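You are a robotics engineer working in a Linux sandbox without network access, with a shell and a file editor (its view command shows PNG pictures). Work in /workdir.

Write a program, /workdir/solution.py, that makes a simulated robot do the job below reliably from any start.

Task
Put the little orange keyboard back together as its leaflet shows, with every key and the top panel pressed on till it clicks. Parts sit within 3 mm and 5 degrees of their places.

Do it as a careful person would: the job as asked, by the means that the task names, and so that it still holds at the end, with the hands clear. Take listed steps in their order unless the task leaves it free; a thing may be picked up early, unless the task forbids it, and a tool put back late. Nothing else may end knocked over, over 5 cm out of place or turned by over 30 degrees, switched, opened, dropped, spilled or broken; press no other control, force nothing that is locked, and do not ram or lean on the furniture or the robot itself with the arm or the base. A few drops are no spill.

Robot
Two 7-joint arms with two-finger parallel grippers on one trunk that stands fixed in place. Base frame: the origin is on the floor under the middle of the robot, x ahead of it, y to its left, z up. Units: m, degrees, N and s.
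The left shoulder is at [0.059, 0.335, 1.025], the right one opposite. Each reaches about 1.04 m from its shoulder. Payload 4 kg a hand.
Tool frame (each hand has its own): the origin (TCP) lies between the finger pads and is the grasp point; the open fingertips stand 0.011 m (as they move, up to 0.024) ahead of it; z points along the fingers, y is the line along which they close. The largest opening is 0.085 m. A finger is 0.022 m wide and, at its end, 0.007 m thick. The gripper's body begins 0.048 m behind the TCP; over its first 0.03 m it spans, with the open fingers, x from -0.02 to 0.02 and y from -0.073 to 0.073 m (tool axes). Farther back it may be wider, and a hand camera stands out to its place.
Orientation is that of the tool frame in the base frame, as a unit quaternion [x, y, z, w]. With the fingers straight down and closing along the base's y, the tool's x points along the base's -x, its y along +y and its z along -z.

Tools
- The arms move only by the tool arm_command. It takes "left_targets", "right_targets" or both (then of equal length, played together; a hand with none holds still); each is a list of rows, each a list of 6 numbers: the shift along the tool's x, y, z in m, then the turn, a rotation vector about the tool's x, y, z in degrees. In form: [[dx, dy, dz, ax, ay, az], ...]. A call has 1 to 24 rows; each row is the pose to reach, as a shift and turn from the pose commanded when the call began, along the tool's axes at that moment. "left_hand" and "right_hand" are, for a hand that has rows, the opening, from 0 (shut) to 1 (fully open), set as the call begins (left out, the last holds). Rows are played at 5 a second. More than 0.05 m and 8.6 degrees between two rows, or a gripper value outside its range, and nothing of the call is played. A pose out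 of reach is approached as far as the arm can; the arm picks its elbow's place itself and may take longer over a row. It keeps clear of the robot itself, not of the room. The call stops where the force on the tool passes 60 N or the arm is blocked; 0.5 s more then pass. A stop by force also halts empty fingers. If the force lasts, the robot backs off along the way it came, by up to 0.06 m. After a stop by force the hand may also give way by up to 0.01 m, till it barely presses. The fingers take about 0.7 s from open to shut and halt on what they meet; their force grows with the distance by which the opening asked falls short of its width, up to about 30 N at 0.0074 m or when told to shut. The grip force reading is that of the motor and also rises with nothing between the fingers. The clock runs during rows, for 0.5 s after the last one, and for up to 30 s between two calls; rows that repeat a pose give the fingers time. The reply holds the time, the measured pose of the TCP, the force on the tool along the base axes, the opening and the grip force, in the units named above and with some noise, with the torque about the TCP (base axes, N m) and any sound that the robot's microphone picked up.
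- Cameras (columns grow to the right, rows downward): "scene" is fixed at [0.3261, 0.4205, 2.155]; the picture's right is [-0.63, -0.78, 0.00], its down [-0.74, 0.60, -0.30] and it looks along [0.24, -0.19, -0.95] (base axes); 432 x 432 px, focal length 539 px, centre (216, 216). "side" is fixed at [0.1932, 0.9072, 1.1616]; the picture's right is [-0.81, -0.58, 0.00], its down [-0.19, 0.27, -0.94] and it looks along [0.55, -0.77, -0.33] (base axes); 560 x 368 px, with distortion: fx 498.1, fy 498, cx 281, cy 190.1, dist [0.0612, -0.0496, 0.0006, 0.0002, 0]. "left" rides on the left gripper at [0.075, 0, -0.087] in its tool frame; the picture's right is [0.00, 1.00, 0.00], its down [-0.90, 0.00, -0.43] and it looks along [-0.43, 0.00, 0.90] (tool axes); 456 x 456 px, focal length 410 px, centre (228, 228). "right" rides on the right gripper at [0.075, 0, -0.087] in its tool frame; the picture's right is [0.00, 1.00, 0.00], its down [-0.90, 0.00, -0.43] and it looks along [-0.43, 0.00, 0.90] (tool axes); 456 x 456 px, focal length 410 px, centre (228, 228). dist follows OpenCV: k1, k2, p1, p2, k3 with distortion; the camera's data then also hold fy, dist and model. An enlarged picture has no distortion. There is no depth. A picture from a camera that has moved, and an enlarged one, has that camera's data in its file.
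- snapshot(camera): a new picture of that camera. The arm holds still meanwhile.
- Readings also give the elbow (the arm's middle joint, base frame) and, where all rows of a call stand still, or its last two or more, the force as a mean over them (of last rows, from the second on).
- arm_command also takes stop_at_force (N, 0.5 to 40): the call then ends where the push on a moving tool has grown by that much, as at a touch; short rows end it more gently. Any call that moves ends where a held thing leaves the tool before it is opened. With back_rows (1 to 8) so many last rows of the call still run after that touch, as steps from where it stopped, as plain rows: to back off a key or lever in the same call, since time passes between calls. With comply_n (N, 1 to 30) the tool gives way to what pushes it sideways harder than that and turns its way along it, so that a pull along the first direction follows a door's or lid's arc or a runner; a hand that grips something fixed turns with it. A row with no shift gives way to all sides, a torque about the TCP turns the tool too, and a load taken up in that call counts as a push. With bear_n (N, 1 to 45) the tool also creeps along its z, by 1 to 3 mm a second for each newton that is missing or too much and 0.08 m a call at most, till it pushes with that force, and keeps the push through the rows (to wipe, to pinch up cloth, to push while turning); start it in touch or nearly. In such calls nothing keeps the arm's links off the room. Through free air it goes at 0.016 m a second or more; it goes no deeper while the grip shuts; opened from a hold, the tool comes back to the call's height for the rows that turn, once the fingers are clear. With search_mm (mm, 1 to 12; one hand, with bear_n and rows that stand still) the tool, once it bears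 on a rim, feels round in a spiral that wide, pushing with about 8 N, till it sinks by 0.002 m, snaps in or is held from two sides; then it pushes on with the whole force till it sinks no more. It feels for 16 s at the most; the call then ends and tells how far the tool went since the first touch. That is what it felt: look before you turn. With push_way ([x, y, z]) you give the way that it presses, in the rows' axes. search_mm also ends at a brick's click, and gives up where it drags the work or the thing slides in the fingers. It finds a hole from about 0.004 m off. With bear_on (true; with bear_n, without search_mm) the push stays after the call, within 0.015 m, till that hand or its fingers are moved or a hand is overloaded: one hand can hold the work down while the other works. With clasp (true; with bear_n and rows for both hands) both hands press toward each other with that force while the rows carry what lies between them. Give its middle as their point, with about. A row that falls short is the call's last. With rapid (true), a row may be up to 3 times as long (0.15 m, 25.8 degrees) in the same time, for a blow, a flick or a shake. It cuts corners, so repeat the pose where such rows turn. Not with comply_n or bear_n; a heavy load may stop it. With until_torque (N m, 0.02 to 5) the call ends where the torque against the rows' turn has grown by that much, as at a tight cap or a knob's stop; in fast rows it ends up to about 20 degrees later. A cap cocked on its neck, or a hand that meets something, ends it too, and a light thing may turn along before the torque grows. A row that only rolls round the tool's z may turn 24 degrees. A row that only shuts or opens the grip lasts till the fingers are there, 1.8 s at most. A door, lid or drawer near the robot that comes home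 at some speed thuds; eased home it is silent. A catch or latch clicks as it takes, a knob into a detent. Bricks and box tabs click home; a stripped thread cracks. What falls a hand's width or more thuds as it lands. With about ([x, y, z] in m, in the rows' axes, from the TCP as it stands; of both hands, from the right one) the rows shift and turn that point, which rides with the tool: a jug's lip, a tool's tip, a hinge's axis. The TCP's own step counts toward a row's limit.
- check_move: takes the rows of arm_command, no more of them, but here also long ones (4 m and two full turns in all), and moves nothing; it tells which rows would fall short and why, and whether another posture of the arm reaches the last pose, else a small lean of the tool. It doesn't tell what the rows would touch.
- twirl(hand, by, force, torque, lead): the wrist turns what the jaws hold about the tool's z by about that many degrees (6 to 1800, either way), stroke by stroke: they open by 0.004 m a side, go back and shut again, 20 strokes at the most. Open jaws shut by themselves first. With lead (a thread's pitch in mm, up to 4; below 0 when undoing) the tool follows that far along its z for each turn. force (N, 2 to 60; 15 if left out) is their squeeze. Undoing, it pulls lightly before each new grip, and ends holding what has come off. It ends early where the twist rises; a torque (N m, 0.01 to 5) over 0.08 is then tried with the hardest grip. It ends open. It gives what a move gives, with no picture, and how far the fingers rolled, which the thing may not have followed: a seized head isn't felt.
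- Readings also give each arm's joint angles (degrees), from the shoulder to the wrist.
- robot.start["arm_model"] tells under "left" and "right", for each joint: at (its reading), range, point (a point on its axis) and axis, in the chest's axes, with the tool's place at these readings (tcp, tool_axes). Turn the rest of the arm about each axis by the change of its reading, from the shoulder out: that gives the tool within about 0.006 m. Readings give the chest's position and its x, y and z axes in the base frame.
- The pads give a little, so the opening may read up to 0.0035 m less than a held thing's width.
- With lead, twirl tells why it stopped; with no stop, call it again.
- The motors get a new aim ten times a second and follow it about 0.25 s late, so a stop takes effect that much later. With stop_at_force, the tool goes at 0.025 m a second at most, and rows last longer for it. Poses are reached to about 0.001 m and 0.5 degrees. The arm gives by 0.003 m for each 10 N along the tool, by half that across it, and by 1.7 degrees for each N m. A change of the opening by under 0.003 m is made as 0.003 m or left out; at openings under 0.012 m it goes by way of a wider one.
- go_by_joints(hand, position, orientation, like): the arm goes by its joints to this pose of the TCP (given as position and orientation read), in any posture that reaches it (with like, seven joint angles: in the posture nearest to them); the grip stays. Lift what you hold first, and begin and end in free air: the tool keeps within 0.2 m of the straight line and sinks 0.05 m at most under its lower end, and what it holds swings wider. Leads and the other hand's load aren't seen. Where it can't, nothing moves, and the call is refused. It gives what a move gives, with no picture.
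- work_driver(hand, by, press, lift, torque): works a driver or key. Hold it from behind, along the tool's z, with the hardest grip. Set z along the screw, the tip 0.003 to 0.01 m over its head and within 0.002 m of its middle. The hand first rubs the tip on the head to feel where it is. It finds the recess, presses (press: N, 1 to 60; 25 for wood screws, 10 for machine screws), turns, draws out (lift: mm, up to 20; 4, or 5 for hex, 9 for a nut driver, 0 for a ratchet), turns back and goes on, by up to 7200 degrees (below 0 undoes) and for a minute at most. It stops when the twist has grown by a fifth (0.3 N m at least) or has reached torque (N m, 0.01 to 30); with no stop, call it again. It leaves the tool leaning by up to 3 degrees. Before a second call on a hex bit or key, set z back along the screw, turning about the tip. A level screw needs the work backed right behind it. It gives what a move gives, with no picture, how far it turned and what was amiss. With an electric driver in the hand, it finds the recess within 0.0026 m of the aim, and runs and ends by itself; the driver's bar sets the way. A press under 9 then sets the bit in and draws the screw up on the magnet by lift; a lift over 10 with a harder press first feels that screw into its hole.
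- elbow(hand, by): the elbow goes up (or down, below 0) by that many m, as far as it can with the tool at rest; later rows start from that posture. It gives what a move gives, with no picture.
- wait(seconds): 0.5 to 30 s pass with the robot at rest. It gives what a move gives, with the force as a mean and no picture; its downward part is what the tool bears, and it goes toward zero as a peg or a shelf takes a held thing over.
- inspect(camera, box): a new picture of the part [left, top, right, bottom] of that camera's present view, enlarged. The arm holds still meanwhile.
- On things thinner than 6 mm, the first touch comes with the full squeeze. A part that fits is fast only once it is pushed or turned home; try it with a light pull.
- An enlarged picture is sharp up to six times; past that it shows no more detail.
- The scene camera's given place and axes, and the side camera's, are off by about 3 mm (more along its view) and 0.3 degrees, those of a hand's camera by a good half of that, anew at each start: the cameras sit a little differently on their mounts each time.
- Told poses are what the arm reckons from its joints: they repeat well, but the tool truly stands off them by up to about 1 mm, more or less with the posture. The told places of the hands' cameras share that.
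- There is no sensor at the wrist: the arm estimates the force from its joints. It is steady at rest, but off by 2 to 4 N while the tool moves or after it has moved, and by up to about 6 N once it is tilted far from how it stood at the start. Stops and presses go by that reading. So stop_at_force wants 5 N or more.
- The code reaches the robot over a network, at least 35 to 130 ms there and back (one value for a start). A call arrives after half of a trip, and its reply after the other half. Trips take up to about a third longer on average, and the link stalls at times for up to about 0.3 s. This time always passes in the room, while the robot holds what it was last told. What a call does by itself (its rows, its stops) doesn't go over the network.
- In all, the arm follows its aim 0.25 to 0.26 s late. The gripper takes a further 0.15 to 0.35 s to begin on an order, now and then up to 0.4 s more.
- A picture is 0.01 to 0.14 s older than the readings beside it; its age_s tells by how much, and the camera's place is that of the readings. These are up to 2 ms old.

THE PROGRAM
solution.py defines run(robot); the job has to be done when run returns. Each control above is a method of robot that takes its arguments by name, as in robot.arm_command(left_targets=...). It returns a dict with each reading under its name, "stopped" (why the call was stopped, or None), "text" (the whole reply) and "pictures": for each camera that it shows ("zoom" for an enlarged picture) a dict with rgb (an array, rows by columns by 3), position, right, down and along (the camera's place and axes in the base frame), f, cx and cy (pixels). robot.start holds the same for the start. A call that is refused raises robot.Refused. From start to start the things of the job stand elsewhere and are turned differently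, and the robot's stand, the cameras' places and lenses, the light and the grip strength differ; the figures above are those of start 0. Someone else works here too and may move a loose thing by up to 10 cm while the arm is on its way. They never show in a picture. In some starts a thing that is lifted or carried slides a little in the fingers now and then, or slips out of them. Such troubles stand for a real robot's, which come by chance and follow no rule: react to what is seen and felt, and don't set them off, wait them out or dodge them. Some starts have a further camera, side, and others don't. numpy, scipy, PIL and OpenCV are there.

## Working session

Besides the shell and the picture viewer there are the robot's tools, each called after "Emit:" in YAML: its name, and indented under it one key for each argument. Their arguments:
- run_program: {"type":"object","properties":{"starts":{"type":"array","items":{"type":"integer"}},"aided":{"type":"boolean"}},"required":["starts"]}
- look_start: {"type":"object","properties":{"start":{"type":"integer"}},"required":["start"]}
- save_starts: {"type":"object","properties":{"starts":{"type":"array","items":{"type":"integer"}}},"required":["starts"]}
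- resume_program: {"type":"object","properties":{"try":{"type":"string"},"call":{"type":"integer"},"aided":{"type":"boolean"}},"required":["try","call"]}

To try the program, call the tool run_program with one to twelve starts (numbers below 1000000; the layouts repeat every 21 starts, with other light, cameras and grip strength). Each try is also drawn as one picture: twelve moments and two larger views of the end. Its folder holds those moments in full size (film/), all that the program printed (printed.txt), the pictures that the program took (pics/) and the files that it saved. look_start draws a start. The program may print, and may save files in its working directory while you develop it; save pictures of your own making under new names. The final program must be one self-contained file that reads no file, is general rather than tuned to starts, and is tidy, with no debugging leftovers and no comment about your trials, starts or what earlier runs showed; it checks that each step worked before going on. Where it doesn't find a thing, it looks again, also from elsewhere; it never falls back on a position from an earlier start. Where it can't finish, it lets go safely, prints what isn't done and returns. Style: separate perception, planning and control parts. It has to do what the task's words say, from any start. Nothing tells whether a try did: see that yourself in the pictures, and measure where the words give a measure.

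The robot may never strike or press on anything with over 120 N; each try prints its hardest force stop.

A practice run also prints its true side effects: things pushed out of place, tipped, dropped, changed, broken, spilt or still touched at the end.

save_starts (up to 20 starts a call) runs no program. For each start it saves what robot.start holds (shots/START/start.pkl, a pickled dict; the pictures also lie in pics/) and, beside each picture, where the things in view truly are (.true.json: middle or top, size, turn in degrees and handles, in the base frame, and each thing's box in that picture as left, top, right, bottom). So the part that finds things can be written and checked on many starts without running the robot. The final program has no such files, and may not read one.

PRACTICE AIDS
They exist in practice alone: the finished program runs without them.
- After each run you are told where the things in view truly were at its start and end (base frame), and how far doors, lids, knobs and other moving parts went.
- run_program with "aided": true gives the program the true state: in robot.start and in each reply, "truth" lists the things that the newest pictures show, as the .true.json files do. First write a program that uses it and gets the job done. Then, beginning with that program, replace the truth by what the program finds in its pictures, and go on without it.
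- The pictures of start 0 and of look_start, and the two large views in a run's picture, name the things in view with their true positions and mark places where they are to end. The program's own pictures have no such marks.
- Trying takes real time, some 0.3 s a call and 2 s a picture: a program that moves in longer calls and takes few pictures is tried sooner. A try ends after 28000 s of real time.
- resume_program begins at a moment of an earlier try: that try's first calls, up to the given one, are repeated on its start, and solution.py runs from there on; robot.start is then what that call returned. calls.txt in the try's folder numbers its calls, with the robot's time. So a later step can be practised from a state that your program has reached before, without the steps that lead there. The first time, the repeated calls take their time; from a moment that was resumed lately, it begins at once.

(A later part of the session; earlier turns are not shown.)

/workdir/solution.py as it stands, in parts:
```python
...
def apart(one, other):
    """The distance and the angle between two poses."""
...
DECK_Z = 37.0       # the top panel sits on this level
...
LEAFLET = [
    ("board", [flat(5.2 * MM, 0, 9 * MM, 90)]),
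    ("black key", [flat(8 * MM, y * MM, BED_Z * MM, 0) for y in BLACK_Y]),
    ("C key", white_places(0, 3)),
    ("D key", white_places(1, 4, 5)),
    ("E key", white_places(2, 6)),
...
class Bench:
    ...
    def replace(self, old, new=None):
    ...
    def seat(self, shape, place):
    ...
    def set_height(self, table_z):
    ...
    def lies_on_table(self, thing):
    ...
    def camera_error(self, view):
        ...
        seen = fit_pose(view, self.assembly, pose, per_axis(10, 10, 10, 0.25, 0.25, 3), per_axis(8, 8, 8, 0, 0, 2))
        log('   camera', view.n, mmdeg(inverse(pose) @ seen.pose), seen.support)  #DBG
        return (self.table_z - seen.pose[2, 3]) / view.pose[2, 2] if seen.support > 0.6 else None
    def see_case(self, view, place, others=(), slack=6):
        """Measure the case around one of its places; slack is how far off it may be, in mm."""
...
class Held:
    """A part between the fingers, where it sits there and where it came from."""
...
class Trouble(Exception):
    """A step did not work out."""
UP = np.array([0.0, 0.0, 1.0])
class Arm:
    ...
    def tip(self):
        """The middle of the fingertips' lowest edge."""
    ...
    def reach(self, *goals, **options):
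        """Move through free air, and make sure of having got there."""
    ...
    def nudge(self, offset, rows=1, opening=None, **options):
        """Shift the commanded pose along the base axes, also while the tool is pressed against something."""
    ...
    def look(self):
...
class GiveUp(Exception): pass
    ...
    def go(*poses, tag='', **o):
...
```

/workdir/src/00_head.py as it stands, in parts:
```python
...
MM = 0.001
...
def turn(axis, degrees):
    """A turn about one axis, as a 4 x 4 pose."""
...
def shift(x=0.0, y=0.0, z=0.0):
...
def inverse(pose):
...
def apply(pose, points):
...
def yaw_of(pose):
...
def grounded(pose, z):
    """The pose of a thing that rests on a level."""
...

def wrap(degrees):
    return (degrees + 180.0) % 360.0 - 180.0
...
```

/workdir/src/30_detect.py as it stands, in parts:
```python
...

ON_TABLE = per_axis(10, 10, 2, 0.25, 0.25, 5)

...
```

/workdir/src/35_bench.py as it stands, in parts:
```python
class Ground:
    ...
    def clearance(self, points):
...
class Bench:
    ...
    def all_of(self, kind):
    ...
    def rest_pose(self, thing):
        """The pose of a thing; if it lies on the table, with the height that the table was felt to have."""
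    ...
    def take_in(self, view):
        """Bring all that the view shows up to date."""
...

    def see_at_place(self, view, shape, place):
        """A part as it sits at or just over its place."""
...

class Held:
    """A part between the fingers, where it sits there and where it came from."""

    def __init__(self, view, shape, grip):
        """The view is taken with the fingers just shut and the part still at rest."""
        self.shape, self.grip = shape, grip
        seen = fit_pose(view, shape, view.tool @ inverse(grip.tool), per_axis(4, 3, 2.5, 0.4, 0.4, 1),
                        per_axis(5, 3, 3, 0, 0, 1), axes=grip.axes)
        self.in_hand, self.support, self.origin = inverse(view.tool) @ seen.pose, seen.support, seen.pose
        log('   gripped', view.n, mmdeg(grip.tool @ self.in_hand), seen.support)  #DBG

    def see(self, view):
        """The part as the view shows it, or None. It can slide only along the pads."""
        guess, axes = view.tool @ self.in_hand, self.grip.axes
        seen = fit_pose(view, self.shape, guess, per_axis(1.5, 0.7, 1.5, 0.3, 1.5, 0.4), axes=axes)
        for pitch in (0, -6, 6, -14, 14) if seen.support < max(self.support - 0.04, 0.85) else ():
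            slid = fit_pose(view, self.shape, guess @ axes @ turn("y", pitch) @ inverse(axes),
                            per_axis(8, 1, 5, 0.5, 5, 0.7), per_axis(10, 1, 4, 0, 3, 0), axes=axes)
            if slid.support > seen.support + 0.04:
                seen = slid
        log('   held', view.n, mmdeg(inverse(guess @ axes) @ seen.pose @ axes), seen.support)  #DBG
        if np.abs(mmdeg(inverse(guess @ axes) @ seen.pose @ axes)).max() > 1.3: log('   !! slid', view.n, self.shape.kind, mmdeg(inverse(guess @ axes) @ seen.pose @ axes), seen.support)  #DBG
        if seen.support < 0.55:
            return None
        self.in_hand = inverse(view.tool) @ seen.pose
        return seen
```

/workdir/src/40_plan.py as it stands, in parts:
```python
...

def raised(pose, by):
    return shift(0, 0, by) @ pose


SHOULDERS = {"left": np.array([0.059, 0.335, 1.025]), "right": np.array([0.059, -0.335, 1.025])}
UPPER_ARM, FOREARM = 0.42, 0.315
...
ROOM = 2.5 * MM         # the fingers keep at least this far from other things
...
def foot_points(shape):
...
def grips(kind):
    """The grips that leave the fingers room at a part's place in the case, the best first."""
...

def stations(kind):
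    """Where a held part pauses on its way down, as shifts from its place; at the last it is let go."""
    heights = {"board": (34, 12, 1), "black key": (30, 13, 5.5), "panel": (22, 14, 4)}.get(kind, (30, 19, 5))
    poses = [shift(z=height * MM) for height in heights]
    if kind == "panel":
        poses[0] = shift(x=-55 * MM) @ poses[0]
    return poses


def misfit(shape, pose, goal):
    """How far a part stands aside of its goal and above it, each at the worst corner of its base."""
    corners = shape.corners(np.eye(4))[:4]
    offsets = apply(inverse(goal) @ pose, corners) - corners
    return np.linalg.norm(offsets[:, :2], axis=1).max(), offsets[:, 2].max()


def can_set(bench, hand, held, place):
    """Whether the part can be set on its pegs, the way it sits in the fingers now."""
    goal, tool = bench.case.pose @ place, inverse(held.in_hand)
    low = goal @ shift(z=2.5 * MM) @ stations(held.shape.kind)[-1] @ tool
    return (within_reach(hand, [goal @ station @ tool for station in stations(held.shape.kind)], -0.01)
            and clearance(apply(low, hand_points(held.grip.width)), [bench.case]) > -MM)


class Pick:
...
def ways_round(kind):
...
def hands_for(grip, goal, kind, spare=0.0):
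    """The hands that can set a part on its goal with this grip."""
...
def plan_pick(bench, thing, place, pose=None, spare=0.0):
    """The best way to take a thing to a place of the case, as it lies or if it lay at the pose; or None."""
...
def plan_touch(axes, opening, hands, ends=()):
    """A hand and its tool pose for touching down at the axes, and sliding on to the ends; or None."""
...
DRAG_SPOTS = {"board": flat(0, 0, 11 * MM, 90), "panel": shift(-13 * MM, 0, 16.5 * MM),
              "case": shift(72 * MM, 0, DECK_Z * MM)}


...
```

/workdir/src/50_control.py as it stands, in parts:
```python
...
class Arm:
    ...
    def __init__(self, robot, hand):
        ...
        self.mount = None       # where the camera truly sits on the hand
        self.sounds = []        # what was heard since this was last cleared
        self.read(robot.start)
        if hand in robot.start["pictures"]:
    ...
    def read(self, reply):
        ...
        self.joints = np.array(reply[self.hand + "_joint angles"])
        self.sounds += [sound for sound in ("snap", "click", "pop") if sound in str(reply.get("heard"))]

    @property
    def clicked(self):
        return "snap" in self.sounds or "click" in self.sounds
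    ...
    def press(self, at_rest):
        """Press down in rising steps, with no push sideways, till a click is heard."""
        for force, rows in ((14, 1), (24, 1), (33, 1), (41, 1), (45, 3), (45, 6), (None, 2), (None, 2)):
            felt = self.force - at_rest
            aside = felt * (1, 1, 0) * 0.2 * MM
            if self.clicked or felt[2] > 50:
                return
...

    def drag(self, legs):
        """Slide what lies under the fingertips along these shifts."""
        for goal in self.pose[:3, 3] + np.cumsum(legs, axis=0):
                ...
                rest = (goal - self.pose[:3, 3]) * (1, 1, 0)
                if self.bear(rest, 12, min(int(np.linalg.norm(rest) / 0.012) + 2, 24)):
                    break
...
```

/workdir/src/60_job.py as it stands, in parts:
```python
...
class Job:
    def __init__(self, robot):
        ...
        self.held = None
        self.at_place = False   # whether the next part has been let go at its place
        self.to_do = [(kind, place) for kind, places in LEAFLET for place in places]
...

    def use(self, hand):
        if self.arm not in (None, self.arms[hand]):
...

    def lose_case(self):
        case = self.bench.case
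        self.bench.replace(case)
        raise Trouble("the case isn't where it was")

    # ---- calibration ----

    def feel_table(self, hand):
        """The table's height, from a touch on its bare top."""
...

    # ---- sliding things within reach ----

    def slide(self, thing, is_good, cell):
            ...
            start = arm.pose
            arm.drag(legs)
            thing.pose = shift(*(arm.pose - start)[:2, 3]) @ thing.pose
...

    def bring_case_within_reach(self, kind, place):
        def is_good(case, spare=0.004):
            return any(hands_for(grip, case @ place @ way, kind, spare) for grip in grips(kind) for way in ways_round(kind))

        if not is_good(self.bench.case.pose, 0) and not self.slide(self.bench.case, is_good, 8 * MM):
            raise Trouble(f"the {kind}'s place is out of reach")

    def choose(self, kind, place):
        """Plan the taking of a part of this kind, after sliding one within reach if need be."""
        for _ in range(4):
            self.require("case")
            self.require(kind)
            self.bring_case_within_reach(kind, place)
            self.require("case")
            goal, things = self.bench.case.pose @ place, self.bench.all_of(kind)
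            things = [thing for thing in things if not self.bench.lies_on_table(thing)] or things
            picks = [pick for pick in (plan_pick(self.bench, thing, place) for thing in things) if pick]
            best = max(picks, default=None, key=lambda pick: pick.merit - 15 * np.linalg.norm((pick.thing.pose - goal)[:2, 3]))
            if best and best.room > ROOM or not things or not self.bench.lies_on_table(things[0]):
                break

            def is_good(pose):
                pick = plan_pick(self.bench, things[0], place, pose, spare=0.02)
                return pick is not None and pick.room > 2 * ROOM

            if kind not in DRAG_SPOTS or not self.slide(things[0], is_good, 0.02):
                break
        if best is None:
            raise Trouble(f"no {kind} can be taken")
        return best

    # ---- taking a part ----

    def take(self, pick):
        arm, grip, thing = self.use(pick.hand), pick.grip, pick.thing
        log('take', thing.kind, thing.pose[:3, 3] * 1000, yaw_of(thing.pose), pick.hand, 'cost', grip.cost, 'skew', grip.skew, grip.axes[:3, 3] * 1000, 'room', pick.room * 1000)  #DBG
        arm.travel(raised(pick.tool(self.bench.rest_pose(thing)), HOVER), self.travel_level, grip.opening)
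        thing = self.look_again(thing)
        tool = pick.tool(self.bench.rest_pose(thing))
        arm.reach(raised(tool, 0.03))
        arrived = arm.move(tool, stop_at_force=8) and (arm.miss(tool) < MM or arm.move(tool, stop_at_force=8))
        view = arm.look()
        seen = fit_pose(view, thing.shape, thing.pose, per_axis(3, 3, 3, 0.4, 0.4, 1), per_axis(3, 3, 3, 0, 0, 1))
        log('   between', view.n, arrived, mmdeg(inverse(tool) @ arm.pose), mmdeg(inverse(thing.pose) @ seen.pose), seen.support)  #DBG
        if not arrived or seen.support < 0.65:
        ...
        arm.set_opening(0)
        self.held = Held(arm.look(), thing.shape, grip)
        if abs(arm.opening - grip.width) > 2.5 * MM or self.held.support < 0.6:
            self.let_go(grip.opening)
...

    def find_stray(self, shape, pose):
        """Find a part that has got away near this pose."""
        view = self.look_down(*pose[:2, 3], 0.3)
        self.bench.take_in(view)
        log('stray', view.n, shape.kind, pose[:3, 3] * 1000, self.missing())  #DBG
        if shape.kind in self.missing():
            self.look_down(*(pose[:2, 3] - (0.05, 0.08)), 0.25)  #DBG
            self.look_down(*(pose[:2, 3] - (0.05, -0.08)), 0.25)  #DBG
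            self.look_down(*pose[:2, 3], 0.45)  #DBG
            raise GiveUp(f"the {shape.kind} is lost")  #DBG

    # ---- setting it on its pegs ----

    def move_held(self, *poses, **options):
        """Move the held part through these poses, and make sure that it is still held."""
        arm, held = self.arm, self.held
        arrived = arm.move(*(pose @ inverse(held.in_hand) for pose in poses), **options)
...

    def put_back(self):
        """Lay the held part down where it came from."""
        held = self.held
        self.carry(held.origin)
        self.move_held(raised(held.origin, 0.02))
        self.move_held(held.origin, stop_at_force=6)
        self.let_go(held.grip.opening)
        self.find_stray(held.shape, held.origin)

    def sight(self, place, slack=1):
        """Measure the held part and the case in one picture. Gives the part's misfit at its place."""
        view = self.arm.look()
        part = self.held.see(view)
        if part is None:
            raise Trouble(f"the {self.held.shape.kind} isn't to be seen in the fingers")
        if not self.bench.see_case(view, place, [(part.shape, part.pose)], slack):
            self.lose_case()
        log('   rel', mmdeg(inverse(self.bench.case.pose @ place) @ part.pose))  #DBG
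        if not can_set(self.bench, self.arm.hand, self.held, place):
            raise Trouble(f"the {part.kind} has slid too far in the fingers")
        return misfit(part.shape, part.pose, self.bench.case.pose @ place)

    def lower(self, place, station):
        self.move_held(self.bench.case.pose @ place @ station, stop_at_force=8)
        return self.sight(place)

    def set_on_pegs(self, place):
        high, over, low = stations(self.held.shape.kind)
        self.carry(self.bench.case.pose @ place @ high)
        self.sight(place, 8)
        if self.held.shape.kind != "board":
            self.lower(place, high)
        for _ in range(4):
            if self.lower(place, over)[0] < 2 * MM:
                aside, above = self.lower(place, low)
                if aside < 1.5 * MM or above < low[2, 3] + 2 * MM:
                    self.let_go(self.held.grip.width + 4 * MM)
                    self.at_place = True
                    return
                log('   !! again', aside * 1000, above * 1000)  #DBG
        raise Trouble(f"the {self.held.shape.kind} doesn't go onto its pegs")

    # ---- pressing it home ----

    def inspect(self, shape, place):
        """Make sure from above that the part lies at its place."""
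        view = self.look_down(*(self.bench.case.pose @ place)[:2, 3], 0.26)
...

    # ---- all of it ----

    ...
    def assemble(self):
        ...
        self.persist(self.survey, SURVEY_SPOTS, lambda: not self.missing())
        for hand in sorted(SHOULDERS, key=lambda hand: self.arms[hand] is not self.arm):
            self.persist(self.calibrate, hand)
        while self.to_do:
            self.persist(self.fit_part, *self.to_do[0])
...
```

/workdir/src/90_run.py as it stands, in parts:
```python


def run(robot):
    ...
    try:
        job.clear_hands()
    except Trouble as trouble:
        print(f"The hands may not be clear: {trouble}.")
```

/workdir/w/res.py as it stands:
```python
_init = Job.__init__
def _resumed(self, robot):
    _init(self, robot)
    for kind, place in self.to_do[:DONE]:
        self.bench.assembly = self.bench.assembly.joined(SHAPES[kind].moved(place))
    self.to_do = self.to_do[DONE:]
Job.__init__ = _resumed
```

View /workdir/w/a.png

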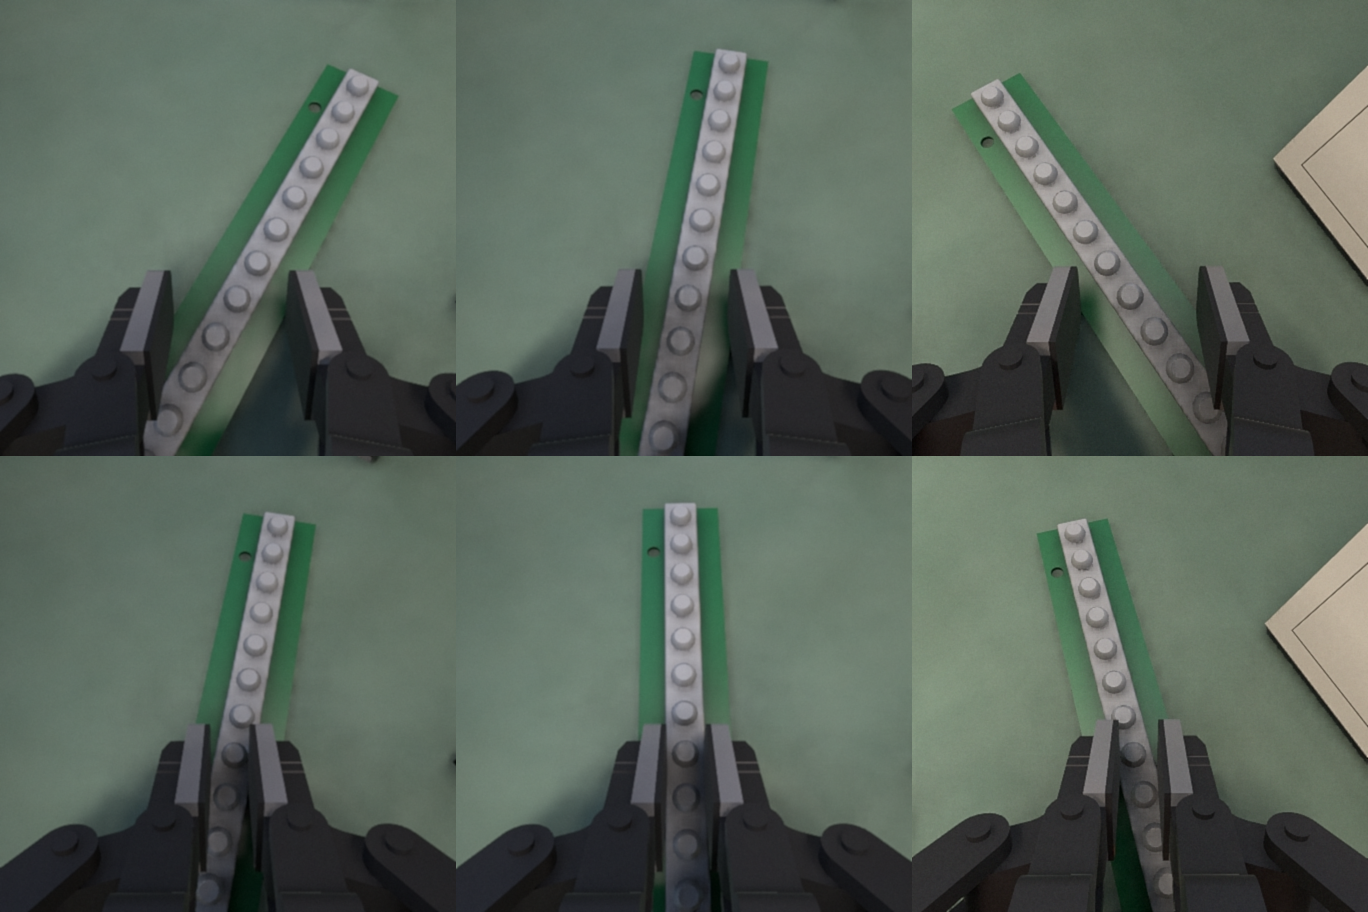

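```bash
cd /workdir; grep -n "slide" runs/022_start5/trace.txt | head -12 | cut -c1-150; t=$(grep "slide" runs/022_start5/trace.txt | head -1 | awk '{print $1}'); echo $t; grep -n -B4 -A1 " $t s" runs/022_start5/calls.txt; cat w/e3.py | head -30; cat runs/022_start5/printed.txt | tail -5
```

```text
375: 635.2 l [798  82 927] yaw 0 w 60.5 J [ 38  55  38  56 -28  48  -7] E [ 34  12 126] F [0 0 1] travel slide bring_case_within_reach
376: 636.0 l [798  82 929] yaw -1 w 60.5 J [ 37  55  38  55 -28  48  -6] E [ 34  12 126] F [0 0 1] travel slide bring_case_within_reach
377: 638.6 l [797  81 819] yaw -1 w 60.5 J [ 37  61  33  62 -30  35  -5] E [ 36  11 122] F [0 0 0] slide bring_case_within_reach choose
378: 640.5 l [798  80 799] yaw -1 w 60.5 J [ 36  63  32  62 -30  33  -5] E [ 37  11 121] F [1 1 1] touch_down slide bring_case_within_reach
379: 641.3 l [798  80 799] yaw -1 w 60.5 J [ 37  63  32  62 -30  33  -5] E [ 37  11 121] F [0 1 3] nudge touch_down slide
381: 644.4 l [789  62 828] yaw -1 w 60.5 J [ 39  61  34  62 -28  36  -7] E [ 35  10 123] F [ 1  0 -1] nudge lift_off slide
383: 647.9 l [682  68 990] yaw 0 w 85.3 J [ 50  41  42  71 -21  52 -12] E [ 25  12 134] F [0 1 0] travel look_down slide
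384: 648.6 l [683  71 989] yaw 0 w 85.3 J [ 49  41  41  71 -22  52 -11] E [ 25  12 134] F [-1  0  1] travel look_down slide
385: 652.2 l [797  81 928] yaw -1 w 60.5 J [ 37  55  36  55 -26  48  -8] E [ 34  13 127] F [0 0 0] travel slide bring_case_within_reach
386: 654.1 l [796  80 818] yaw -1 w 60.5 J [ 37  61  33  63 -30  34  -4] E [ 36  11 122] F [2 0 0] slide bring_case_within_reach choose
387: 655.9 l [797  80 799] yaw -1 w 60.5 J [ 37  63  33  63 -31  32  -4] E [ 36  11 121] F [0 0 1] touch_down slide bring_case_within_reach
388: 656.9 l [797  80 799] yaw -1 w 60.5 J [ 37  63  32  63 -31  32  -4] E [ 36  11 121] F [2 0 2] nudge touch_down slide
635.2
510-510 629.5 s arm_command
511-511 631.6 s arm_command
512-512 633.0 s arm_command
513-513 633.1 s snapshot
514:514 635.2 s arm_command
515-515 636.0 s arm_command
def run(robot):
    arm = Arm(robot, 'right'); C = [arm.pose.copy()]; home = arm.pose.copy()
    def go(*poses, tag='', **o):
        arm.play([inverse(C[0]) @ p for p in poses], **o); C[0] = poses[-1]
        e = (arm.pose - C[0])[:3, 3] * 1000; r = np.degrees(Rotation.from_matrix(arm.pose[:3,:3] @ C[0][:3,:3].T).as_rotvec())
        print(tag, ((C[0] - home)[:3, 3] * 1000).round(1), 'err', e.round(1), r.round(2), arm.joints)
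    at = lambda x, y, z: shift(x * MM, y * MM, z * MM) @ home
    for p in [(0,0,0),(0,0,0),(0,0,10),(0,0,20),(0,0,10),(0,0,0),(0,0,-10),(2,0,-10),(0,0,-10),(0,2,-10),(0,0,-10),(0,-2,-10),(0,-1,-10),(0,0,-10),(0,1,-10)]:
        go(at(*p))
    for p in [(0,0,10),(0,0,-10),(2,0,-10),(0,2,-10)]:
        go(at(*p), at(*p), at(*p), at(*p), tag='hold')
    for p in [(0,0,10),(0,0,-10),(2,0,-10),(0,2,-10)]:
        p = np.array(p)
        go(*[at(*(p + np.array(d))) for d in [(2,2,0),(-1.5,1.5,0),(-1.2,-1.2,0),(.8,-.8,0),(.4,.4,0),(0,0,0)]], tag='dither')
    for k in range(2):
        go(at(0,0,20), tag='up')
        for z in (12, 6, 0, -4, -8, -12): go(at(0,0,z), tag='steps', stop_at_force=8)
151 TROUBLE no panel can be taken
153 TROUBLE no panel can be taken
155 TROUBLE no panel can be taken
157 TROUBLE no panel can be taken
Not finished: no panel can be taken. Still to be put on: panel.
```

```bash
cd /workdir; python3 - <<'E'
import sys; sys.path.insert(0,'/workdir/w')
from ed import *
# ---- control: tally of snaps
sub('src/50_control.py','''        self.sounds = []        # what was heard since this was last cleared
''','''        self.snaps = 0          # how many parts were heard to snap on while this arm worked
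        self.pops = 0           # and to come off again
''')
cut('src/50_control.py','        self.sounds += ','    @property\n    def tip','''        heard = str(reply.get("heard"))
        self.snaps += heard.count("snap") + heard.count("click")
        self.pops += heard.count("pop")

''')
sub('src/50_control.py','''        for force, rows in ((14, 1),''','''        snaps = self.snaps
        for force, rows in ((14, 1),''')
sub('src/50_control.py','if self.clicked or felt[2] > 50:','if self.snaps > snaps or felt[2] > 50:')
sub('src/50_control.py','''    def drag(self, legs):
        """Slide what lies under the fingertips along these shifts."""''','''    def drag(self, legs, force):
        """Slide what lies under the fingertips along these shifts, bearing down on it."""''')
sub('src/50_control.py','self.bear(rest, 12, ','self.bear(rest, force, ')
# ---- perception
sub('src/30_detect.py','ON_TABLE = per_axis(10, 10, 2, 0.25, 0.25, 5)','ON_TABLE = per_axis(10, 10, 1, 0.25, 0.25, 5)')
cut('src/35_bench.py','class Held:',None,'''class Held:
    """A part between the fingers, where it sits there and where it came from."""

    # The ways in which it may have slid along the pads: a pitch to start from, the spread and the spans.
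    SLIDES = [(0, per_axis(3, 0.5, 3, 0.1, 0.1, 0.4), per_axis(5, 0, 4, 0, 0, 0)),
              (0, per_axis(1, 0.5, 0.2, 0.1, 5, 0.4), per_axis(1, 0, 0, 0, 5, 0))]
    SLIDES += [(pitch, per_axis(8, 1, 3, 0.5, 5, 0.7), per_axis(10, 1, 4, 0, 3, 0)) for pitch in (0, -6, 6, -14, 14)]

    def __init__(self, view, shape, grip, height):
        """The view is taken with the fingers just shut and the part still at rest, at about this height."""
        self.shape, self.grip = shape, grip
        guess = view.tool @ inverse(grip.tool)
        seen = fit_pose(view, shape, raised(guess, height - guess[2, 3]), per_axis(4, 3, 0.4, 0.3, 0.2, 1),
                        per_axis(5, 3, 0, 0, 0, 1), axes=grip.axes)
        self.in_hand, self.support, self.origin = inverse(view.tool) @ seen.pose, seen.support, seen.pose
        log('   gripped', view.n, mmdeg(grip.tool @ self.in_hand), seen.support)  #DBG

    def see(self, view):
        """The part as the view shows it, or None. It counts as slid only if that fits the view clearly better."""
        guess, axes = view.tool @ self.in_hand, self.grip.axes
        seen = fit_pose(view, self.shape, guess, per_axis(0.3, 0.5, 0.05, 0.05, 0.03, 0.3), axes=axes)
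        for pitch, spread, spans in self.SLIDES:
            if seen.support > max(self.support - 0.03, 0.9):
                break
            slid = fit_pose(view, self.shape, guess @ axes @ turn("y", pitch) @ inverse(axes), spread, spans, axes=axes)
            if slid.support > seen.support + 0.04:
                seen = slid
        log('   held', view.n, mmdeg(inverse(guess @ axes) @ seen.pose @ axes), seen.support)  #DBG
        if np.abs(mmdeg(inverse(guess @ axes) @ seen.pose @ axes)).max() > 1.3: log('   !! slid', view.n, self.shape.kind, mmdeg(inverse(guess @ axes) @ seen.pose @ axes), seen.support)  #DBG
        if seen.support < 0.55:
            return None
        self.in_hand = inverse(view.tool) @ seen.pose
        return seen
''')
sub('src/40_plan.py','''def raised(pose, by):
    return shift(0, 0, by) @ pose


''','')
sub('src/00_head.py','''def wrap(degrees)''','''def raised(pose, by):
    return shift(0, 0, by) @ pose


def wrap(degrees)''')
sub('src/35_bench.py','''    def see_at_place(self''','''    def find_on_case(self, view, shape, near):
        """Look for a part that lies loose on the case, near a pose."""
        case, found = self.case, []
        for height, yaw in itertools.product((10, 22, 30, 38, 46), (0, -8, 8)):
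            guess = grounded(near, self.table_z + height * MM) @ turn("z", yaw)
            seen = fit_pose(view, shape, guess, per_axis(8, 8, 3, 4, 4, 4), per_axis(14, 14, 0, 0, 0, 4),
                            [(case.shape, case.pose)])
            middles = apply(seen.pose, [solid.mean(0) for solid in shape.solids])
            if clearance(middles, [case]) > -MM and clearance(apply(seen.pose, foot_points(shape)), [case]) < 8 * MM:
                found.append(seen)
        best = max(found, key=lambda thing: thing.support, default=None)
        log('   on case', view.n, best and (mmdeg(inverse(near) @ best.pose), best.support))  #DBG
        if best and best.support > 0.75:
            self.things.append(best)

    def see_at_place(self''')
E
cat > w/e4.py <<'E'
def run(robot):
    job = Job(robot)
    for kind, place in job.to_do[:14]: job.bench.assembly = job.bench.assembly.joined(SHAPES[kind].moved(place))
    job.to_do = job.to_do[14:]; b = job.bench; b.table_z = 0.74
    job.arm = job.arms['left']
    job.survey(SURVEY_SPOTS, lambda: not job.missing())
    def show(tag): print(tag, [(t.kind, (t.pose[:2, 3] * 1000).round(1), round(yaw_of(t.pose), 1)) for t in b.things])
    show('start')
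    for kind, hand, force, leg in (('case', 'left', 12, (-0.012, 0, 0)), ('case', 'left', 22, (-0.012, 0, 0)), ('case', 'left', 35, (-0.012, 0, 0)), ('panel', 'right', 12, (-0.03, 0, 0)), ('panel', 'right', 22, (-0.03, 0, 0))):
        thing = b.all_of(kind)[0]; axes = b.rest_pose(thing) @ DRAG_SPOTS[kind]
        _, tool = plan_touch(axes, DRAG_OPENING, [hand]); arm = job.use(hand)
        arm.travel(raised(tool, 0.02), job.travel_level, DRAG_OPENING); arm.touch_down(0.03); t0 = arm.tip
        arm.drag([np.array(leg)], force); print(kind, force, arm.force, (arm.tip - t0) * 1000); arm.lift_off()
        b.take_in(job.look_down(*thing.pose[:2, 3], 0.3)); show('  ->')
E
python3 w/build.py e4.py
```

```text
1685 lines
```

Emit:
resume_program:
  try: "022_start5"
  call: 513

```text
start 5: the program ran to its end; ended at 731 s after 61 calls; force stops 0; side effects: none; picture: runs/024_start5/film.png
truly, at the start (base frame, m): keyboard case middle [0.726, 0.081, 0.764], turned -91.0 degrees; contact board middle [0.864, 0.247, 0.745], turned -82.0 degrees; black key middle [0.63, 0.464, 0.753], turned -84.0 degrees; black key middle [0.615, 0.515, 0.753], turned -93.0 degrees; black key middle [0.724, -0.269, 0.753], turned -80.0 degrees; black key middle [0.741, -0.316, 0.753], turned -75.0 degrees; black key middle [0.664, -0.369, 0.753], turned -89.0 degrees; white key middle [0.728, -0.122, 0.748], turned -89.0 degrees; white key middle [0.738, 0.253, 0.748], turned -86.0 degrees; white key middle [0.742, 0.371, 0.748], turned -89.0 degrees; white key middle [0.698, 0.419, 0.748], turned -97.0 degrees; white key middle [0.693, -0.074, 0.748], turned -89.0 degrees; white key middle [0.711, -0.224, 0.748], turned -92.0 degrees; white key middle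 [0.701, -0.181, 0.748], turned -90.0 degrees; white key middle [0.732, 0.331, 0.748], turned -90.0 degrees; top panel middle [0.875, -0.211, 0.749], turned -95.0 degrees
truly, at the end (base frame, m): keyboard case middle [0.713, 0.08, 0.764], turned -92.0 degrees; contact board middle [0.718, 0.08, 0.753], turned -91.0 degrees; black key middle [0.723, 0.15, 0.773], turned -92.0 degrees; black key middle [0.719, 0.033, 0.773], turned -92.0 degrees; black key middle [0.722, 0.127, 0.773], turned -92.0 degrees; black key middle [0.721, 0.08, 0.773], turned -92.0 degrees; black key middle [0.72, 0.056, 0.773], turned -92.0 degrees; white key middle [0.698, 0.092, 0.768], turned -92.0 degrees; white key middle [0.699, 0.139, 0.768], turned -92.0 degrees; white key middle [0.696, 0.022, 0.768], turned -92.0 degrees; white key middle [0.7, 0.163, 0.768], turned -92.0 degrees; white key middle [0.697, 0.069, 0.768], turned -92.0 degrees; white key middle [0.696, 0.045, 0.768], turned -92.0 degrees; white key middle [0.698, 0.116, 0.768], turned -91.0 degrees; white key middle [0.695, -0.002, 0.768], turned -91.0 degrees; top panel middle [0.812, -0.208, 0.749], turned -89.0 degrees
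start [('case', array([727.2,  83.5]), -1.2), ('panel', array([ 874.9, -211.5]), -4.9)]
case 12 [4.5 0.1 8.1] [-8.64  2.01 -0.12]
  -> [('panel', array([ 874.9, -211.5]), -4.9), ('case', array([727.5,  83.2]), -1.2)]
case 22 [ 5.   0.8 13.4] [-10.37  -1.9   -0.05]
5       !! 686.500 stopped in row 3 (left hand): the held thing left the tool; the commanded pose is now the measured one
  -> [('panel', array([ 874.9, -211.5]), -4.9), ('case', array([720.3,  81.5]), -1.3)]
case 35 [ 1.6  1.2 19.2] [-10.26   0.3   -0.19]
6       !! 699.000 stopped in row 3 (left hand): the held thing left the tool; the commanded pose is now the measured one
  -> [('panel', array([ 874.9, -211.5]), -4.9), ('case', array([712.4,  80.2]), -1.4)]
panel 12 [ 1.8 -0.4  9.1] [-28.48  -0.52  -0.12]
  -> [('case', array([712.4,  80.2]), -1.4), ('panel', array([ 841.1, -209.5]), 0.5)]
panel 22 [ 6.  -0.4 15.2] [-24.96   0.23  -0.15]
  -> [('case', array([712.4,  80.2]), -1.4), ('panel', array([ 811.5, -208.4]), 0.8)]
```

```bash
cd /workdir; python3 - <<'E'
import sys; sys.path.insert(0,'/workdir/w')
from ed import *
sub('src/40_plan.py','''              "case": shift(72 * MM, 0, DECK_Z * MM)}
''','''              "case": shift(76 * MM, 0, DECK_Z * MM)}
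DRAG_FORCES = {"board": 14, "panel": 20, "case": 33}
''')
cut('src/40_plan.py','def stations(kind)','def can_set','''def stations(kind):
    """Where a held part pauses on its way down, as shifts from its place; at the last it is let go.

    At the first two it is clear of the pegs and of its neighbours.
    """
    heights = {"board": (34, 12, 0.5), "black key": (30, 13, 5), "panel": (22, 14, 4)}.get(kind, (30, 19, 12, 4.5))
    poses = [shift(z=height * MM) for height in heights]
    if kind == "panel":
        poses[0] = shift(x=-55 * MM) @ poses[0]
    return poses


def misfit(shape, pose, goal):
    """How far a part stands aside of its goal and above it, each at the worst corner of its base.

    A part has more play along its length, so a misfit that way counts less.
    """
    corners = shape.corners(np.eye(4))[:4]
    offsets = apply(inverse(goal) @ pose, corners) - corners
    weights = (0.6, 1) if shape.colour in ("white", "black") else (1, 1)
    return np.linalg.norm(offsets[:, :2] * weights, axis=1).max(), offsets[:, 2].max()


''')
J='src/60_job.py'
cut(J,'        self.at_place = False   #','    @property\n    def travel_level','''        self.vacant = None      # where on the table the part that was taken last has lain
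        self.at_place = False   # whether the next part has been let go at its place
        self.to_do = [(kind, place) for kind, places in LEAFLET for place in places]
        self.fastened = []      # the keys and the panel, once they are home
        self.silent = []        # the kinds of those that made no click

''')
cut(J,'    @property\n    def clicked','    def use(','''    @property
    def clicks_owed(self):
        """How many of the parts that were thought to be fast have come loose; -1 once the next one has clicked."""
        return len(self.fastened) - len(self.silent) - sum(arm.snaps - arm.pops for arm in self.arms.values())

''')
cut(J,'    def lose_case','    def feel_table','''    def lose_case(self):
        self.bench.replace(self.bench.case)
        raise Trouble("the case isn't where it was")

''')
cut(J,'    def feel_table','    # ---- sliding','''    def feel_table(self):
        """Take the table's height from a touch on its bare top."""
        self.require("case")
        arm, tool = self.arm, bare_spot(self.bench, self.arm.hand)
        if tool is None:
            raise Trouble("no bare spot on the table")
        arm.travel(raised(tool, 0.03), self.travel_level, 0)
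        touched = arm.touch_down(0.05)
        height = arm.tip[2]
        arm.nudge(0.03 * UP, 2)
        log('table', arm.hand, height * 1000, self.bench.table_z * 1000, arm.tip)  #DBG
        if not touched or abs(height - self.bench.table_z) > 0.014:
            raise Trouble("the table isn't where it was seen")
        self.bench.set_height(height)

''')
sub(J,'arm.drag(legs)','arm.drag(legs, DRAG_FORCES[thing.kind])')
cut(J,'    def bring_case_within_reach','    # ---- taking','''    def bring_case_within_reach(self, kind, place):
        def is_good(case, spare=0.005):
            return any(hands_for(grip, case @ place @ way, kind, spare) for grip in grips(kind) for way in ways_round(kind))

        for _ in range(3):
            self.require("case")
            if is_good(self.bench.case.pose, 0):
                return
            if not self.slide(self.bench.case, is_good, 8 * MM):
                break
        raise Trouble(f"the {kind}'s place is out of reach")

    def choose(self, kind, place):
        """Plan the taking of a part of this kind, after sliding one within reach if need be."""
        for _ in range(4):
            self.require(kind)
            self.bring_case_within_reach(kind, place)
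            goal, things = self.bench.case.pose @ place, self.bench.all_of(kind)
            things = [thing for thing in things if not self.bench.lies_on_table(thing)] or things
            picks = [pick for pick in (plan_pick(self.bench, thing, place) for thing in things) if pick]
            best = max(picks, default=None, key=lambda pick: pick.merit - 15 * np.linalg.norm((pick.thing.pose - goal)[:2, 3]))
            if best and best.room > ROOM or not things or not self.bench.lies_on_table(things[0]):
                break

            def is_good(pose):
                pick = plan_pick(self.bench, things[0], place, pose, spare=0.02)
                return pick is not None and pick.room > 2 * ROOM

            if kind not in DRAG_SPOTS or not self.slide(things[0], is_good, 0.02):
                break
        if best is None:
            for thing in things:
                self.bench.take_in(self.look_down(*thing.pose[:2, 3], 0.28))
            raise Trouble(f"no {kind} can be taken")
        return best

''')
sub(J,'''        seen = fit_pose(view, thing.shape, thing.pose, per_axis(3, 3, 3, 0.4, 0.4, 1), per_axis(3, 3, 3, 0, 0, 1))
''','''        seen = fit_pose(view, thing.shape, pose, per_axis(3, 3, 1, 0.4, 0.4, 1), per_axis(3, 3, 0, 0, 0, 1))
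''')
sub(J,'''        tool = pick.tool(self.bench.rest_pose(thing))
        arm.reach(raised(tool, 0.03))''','''        pose = self.bench.rest_pose(thing)
        tool = pick.tool(pose)
        arm.reach(raised(tool, 0.03))''')
sub(J,'mmdeg(inverse(thing.pose) @ seen.pose), seen.support)','mmdeg(inverse(pose) @ seen.pose), seen.support)')
sub(J,'''        self.held = Held(arm.look(), thing.shape, grip)
''','''        self.held = Held(arm.look(), thing.shape, grip, pose[2, 3])
        if self.bench.lies_on_table(thing):
            self.vacant = self.held.origin
''')
cut(J,'    def find_stray','    # ---- setting','''    def find_stray(self, shape, pose):
        """Find a part that has got away near this pose, on the table or on the case."""
        for height in (0.3, 0.22):
            view = self.look_down(*pose[:2, 3], height)
            self.bench.take_in(view)
            if shape.kind in self.missing() and self.bench.case:
                self.bench.find_on_case(view, shape, pose)
            log('stray', view.n, shape.kind, pose[:3, 3] * 1000, self.missing())  #DBG
            if shape.kind not in self.missing():
                return
        self.look_down(*(pose[:2, 3] - (0.05, 0.08)), 0.25)  #DBG
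        self.look_down(*(pose[:2, 3] - (0.05, -0.08)), 0.25)  #DBG
        self.look_down(*pose[:2, 3], 0.45)  #DBG
        if shape.kind in self.missing(): raise GiveUp(f"the {shape.kind} is lost")  #DBG

''')
cut(J,'    def put_back','    def sight','''    def put_back(self):
        """Lay the held part down where it has lain."""
        held = self.held
        self.carry(self.vacant)
        self.move_held(raised(self.vacant, 0.02))
        self.move_held(self.vacant, stop_at_force=6)
        self.let_go(held.grip.opening)
        self.find_stray(held.shape, self.vacant)

''')
cut(J,'    def sight','    # ---- pressing','''    def sight(self, place, slack=1):
        """Measure the held part and the case in one picture. Gives the part's pose."""
        view = self.arm.look()
        part = self.held.see(view)
        if part is None:
            raise Trouble(f"the {self.held.shape.kind} isn't to be seen in the fingers")
        if not self.bench.see_case(view, place, [(part.shape, part.pose)], slack):
            self.lose_case()
        log('   rel', mmdeg(inverse(self.bench.case.pose @ place) @ part.pose))  #DBG
        return part.pose

    def set_on_pegs(self, place):
        """Lower the held part from station to station, going on only while it is in line, and let it go."""
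        shape, steps = self.held.shape, stations(self.held.shape.kind)
        self.carry(self.bench.case.pose @ place @ steps[0])
        self.sight(place, 8)
        step, waited = int(shape.kind == "board"), 0
        for _ in range(20):
            if not can_set(self.bench, self.arm.hand, self.held, place):
                raise Trouble(f"the {shape.kind} has slid too far in the fingers")
            self.move_held(self.bench.case.pose @ place @ steps[step], stop_at_force=8)
            pose = self.sight(place)
            aside, above = misfit(shape, pose, self.bench.case.pose @ place @ steps[step])
            if step > 1 and (above > 4.5 * MM or aside > 2 * MM):
                log('   !! caught', shape.kind, step, aside * 1000, above * 1000)  #DBG
                step, waited = 1, 0
            elif step == len(steps) - 1:
                self.let_go(self.held.grip.width + 4 * MM)
                self.at_place = True
                return
            elif aside < (3 if step == 0 else 0.9 + 0.2 * waited) * MM:
                step, waited = step + 1, 0
            else:
                waited += 1
        raise Trouble(f"the {shape.kind} doesn't go onto its pegs")

''')
cut(J,'    def inspect','    # ---- all of it','''    def take_again(self, shape, place, why):
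        self.at_place = False
        self.find_stray(shape, self.bench.case.pose @ place)
        raise Trouble(f"the {shape.kind} {why}")

    def inspect(self, shape, place):
        """Make sure from above that the part lies at its place."""
        self.require("case")
        view = self.look_down(*(self.bench.case.pose @ place)[:2, 3], 0.26)
        if not self.bench.see_case(view, place, [(shape, self.bench.case.pose @ place)], 8):
            self.lose_case()
        seen, goal = self.bench.see_at_place(view, shape, place), self.bench.case.pose @ place
        if self.clicks_owed >= 0 and (seen.support < 0.65 or misfit(shape, seen.pose, goal)[0] > 2.5 * MM):
            self.take_again(shape, place, "isn't at its place")

    def press(self, place, spot):
        """Press on a spot of a part, unless it stands too high to be on its pegs. Tells whether it pressed."""
        hands = sorted(SHOULDERS, key=lambda hand: self.arms[hand] is not self.arm)
        touch = plan_touch(self.bench.rest_pose(self.bench.case) @ place @ spot, 0, hands)
        if touch is None:
            raise Trouble("the case is out of reach")
        arm, tool = self.use(touch[0]), touch[1]
        arm.travel(raised(tool, 0.014), self.travel_level - 0.02, 0)
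        at_rest, owed = arm.force, self.clicks_owed
        touched = arm.touch_down(0.022)
        on_pegs = touched and arm.pose[2, 3] - tool[2, 3] < 5.5 * MM
        log('   touch', touched, (arm.pose - tool)[:3, 3] * 1000)  #DBG
        if on_pegs and self.clicks_owed >= owed:
            arm.press(at_rest)
        log('   pressed', owed, self.clicks_owed, (arm.pose - tool)[:3, 3] * 1000)  #DBG
        arm.lift_off()
        return on_pegs

    def press_loose_ones(self, place):
        """If a part was heard to come loose, press those around a place till it has snapped on again."""
        for kind, other in sorted(self.fastened, key=lambda part: apart(part[1], place)[0])[:4]:
            if self.clicks_owed > 0:
                log('   !! press again', kind)  #DBG
                self.press(other, press_spots(kind)[0])

    def press_home(self, shape, place):
        for spot in press_spots(shape.kind) * 2:
            self.press_loose_ones(place)
            if self.clicks_owed < 0:
                return
            if not self.press(place, spot):
                self.take_again(shape, place, "doesn't sit on its pegs")

    def fit_part(self, kind, place):
        shape = SHAPES[kind]
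        if self.held:
            self.put_back()
        if not self.at_place:
            pick = self.choose(kind, place)
            self.take(pick)
            self.set_on_pegs(pick.place)
        self.inspect(shape, place)
        if kind != "board":
            if self.clicks_owed >= 0:
                self.press_home(shape, place)
                self.inspect(shape, place)
            self.silent += [kind] * (self.clicks_owed + 1)
            self.fastened.append((kind, place))
        self.bench.seat(shape, place)
        self.at_place = False

''')
cut(J,'        for hand in sorted(SHOULDERS, key=lambda hand: self.arms[hand] is not self.arm):\n            self.persist(self.calibrate','        while self.to_do','        self.persist(self.feel_table)\n')
sub('src/90_run.py','''    try:
        job.clear_hands()''','''    for kind in job.silent:
        print(f"No click was heard when a {kind} was pressed on.")
    try:
        job.clear_hands()''')
open('/workdir/w/res.py','w').write('''_init = Job.__init__
def _resumed(self, robot):
    _init(self, robot)
    for kind, place in self.to_do[:DONE]:
        self.bench.assembly = self.bench.assembly.joined(SHAPES[kind].moved(place))
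    self.fastened = self.to_do[1:DONE]
    for arm in self.arms.values(): arm.snaps = arm.pops = 0
    self.arms['left'].snaps = len(self.fastened)
    self.to_do = self.to_do[DONE:]
Job.__init__ = _resumed
''')
E
grep -n "def persist" -B3 -A28 src/60_job.py; python3 w/build.py; python3 -m pyflakes solution.py 2>/dev/null | head
```

```text
353-
354-    # ---- all of it ----
355-
356:    def persist(self, step, *arguments):
357-        """Take a step, and take it again if it runs into trouble."""
358-        for attempt in range(1, TRIES + 1):
359-            try:
360-                return step(*arguments)
361-            except Trouble as trouble:
362-                log('TROUBLE', trouble)  #DBG
363-                if attempt == TRIES:
364-                    raise
365-
366-    def assemble(self):
367-        for arm in self.arms.values():
368-            self.persist(arm.park, self.travel_level)
369-        self.persist(self.survey, SURVEY_SPOTS, lambda: not self.missing())
370-        self.persist(self.feel_table)
371-        while self.to_do:
372-            self.persist(self.fit_part, *self.to_do[0])
373-            self.to_do.pop(0)
374-
375-    def clear_hands(self):
376-        if self.held:
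377-            self.persist(lambda: self.held and self.put_back())
378-        if self.arm:
379-            self.persist(self.arm.park, self.travel_level)
1698 lines
```

```bash
cd /workdir; python3 - <<'E'
import sys; sys.path.insert(0,'/workdir/w')
from ed import *
J='src/60_job.py'
cut(J,'    @property\n    def clicks_owed','    def use(','''    @property
    def clicks(self):
        """The clicks that were heard since the last part was done, less the pops of parts that came loose."""
        return sum(arm.snaps - arm.pops for arm in self.arms.values())

''')
sub(J,'if self.clicks_owed >= 0 and (seen','if self.clicks < 1 and (seen')
sub(J,'at_rest, owed = arm.force, self.clicks_owed','at_rest, clicks = arm.force, self.clicks')
sub(J,'if on_pegs and self.clicks_owed >= owed:','if on_pegs and self.clicks <= clicks:')
sub(J,"log('   pressed', owed, self.clicks_owed,","log('   pressed', clicks, self.clicks,")
cut(J,'    def press_loose_ones','    def fit_part','''    def press_loose_ones(self, place, clicks):
        """If a part was heard to come loose, press those around a place till there are so many clicks."""
        for kind, other in sorted(self.fastened, key=lambda part: apart(part[1], place)[0])[:4]:
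            if self.clicks < clicks and any(arm.pops for arm in self.arms.values()):
                log('   !! press again', kind)  #DBG
                self.press(other, press_spots(kind)[0])

    def press_home(self, shape, place):
        self.press_loose_ones(place, 0)
        for spot in press_spots(shape.kind) * 2:
            if self.clicks < 1 and not self.press(place, spot):
                self.take_again(shape, place, "doesn't sit on its pegs")
            self.press_loose_ones(place, 1)

''')
cut(J,'            if self.clicks_owed >= 0:\n                self.press_home','    # ---- all of it','''            if self.clicks < 1:
                self.press_home(shape, place)
                self.inspect(shape, place)
            self.silent += [kind] * (self.clicks < 1)
            self.fastened.append((kind, place))
        self.bench.seat(shape, place)
        self.at_place = False
        for arm in self.arms.values():
            arm.snaps = arm.pops = 0

''')
sub('src/50_control.py','''were heard to snap on while this arm worked''','''were heard to snap on since this was cleared''')
sub('w/res.py',"    self.arms['left'].snaps = len(self.fastened)\n",'')
E
grep -n clicks_owed src/*; python3 w/build.py
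```

```text
1699 lines
```

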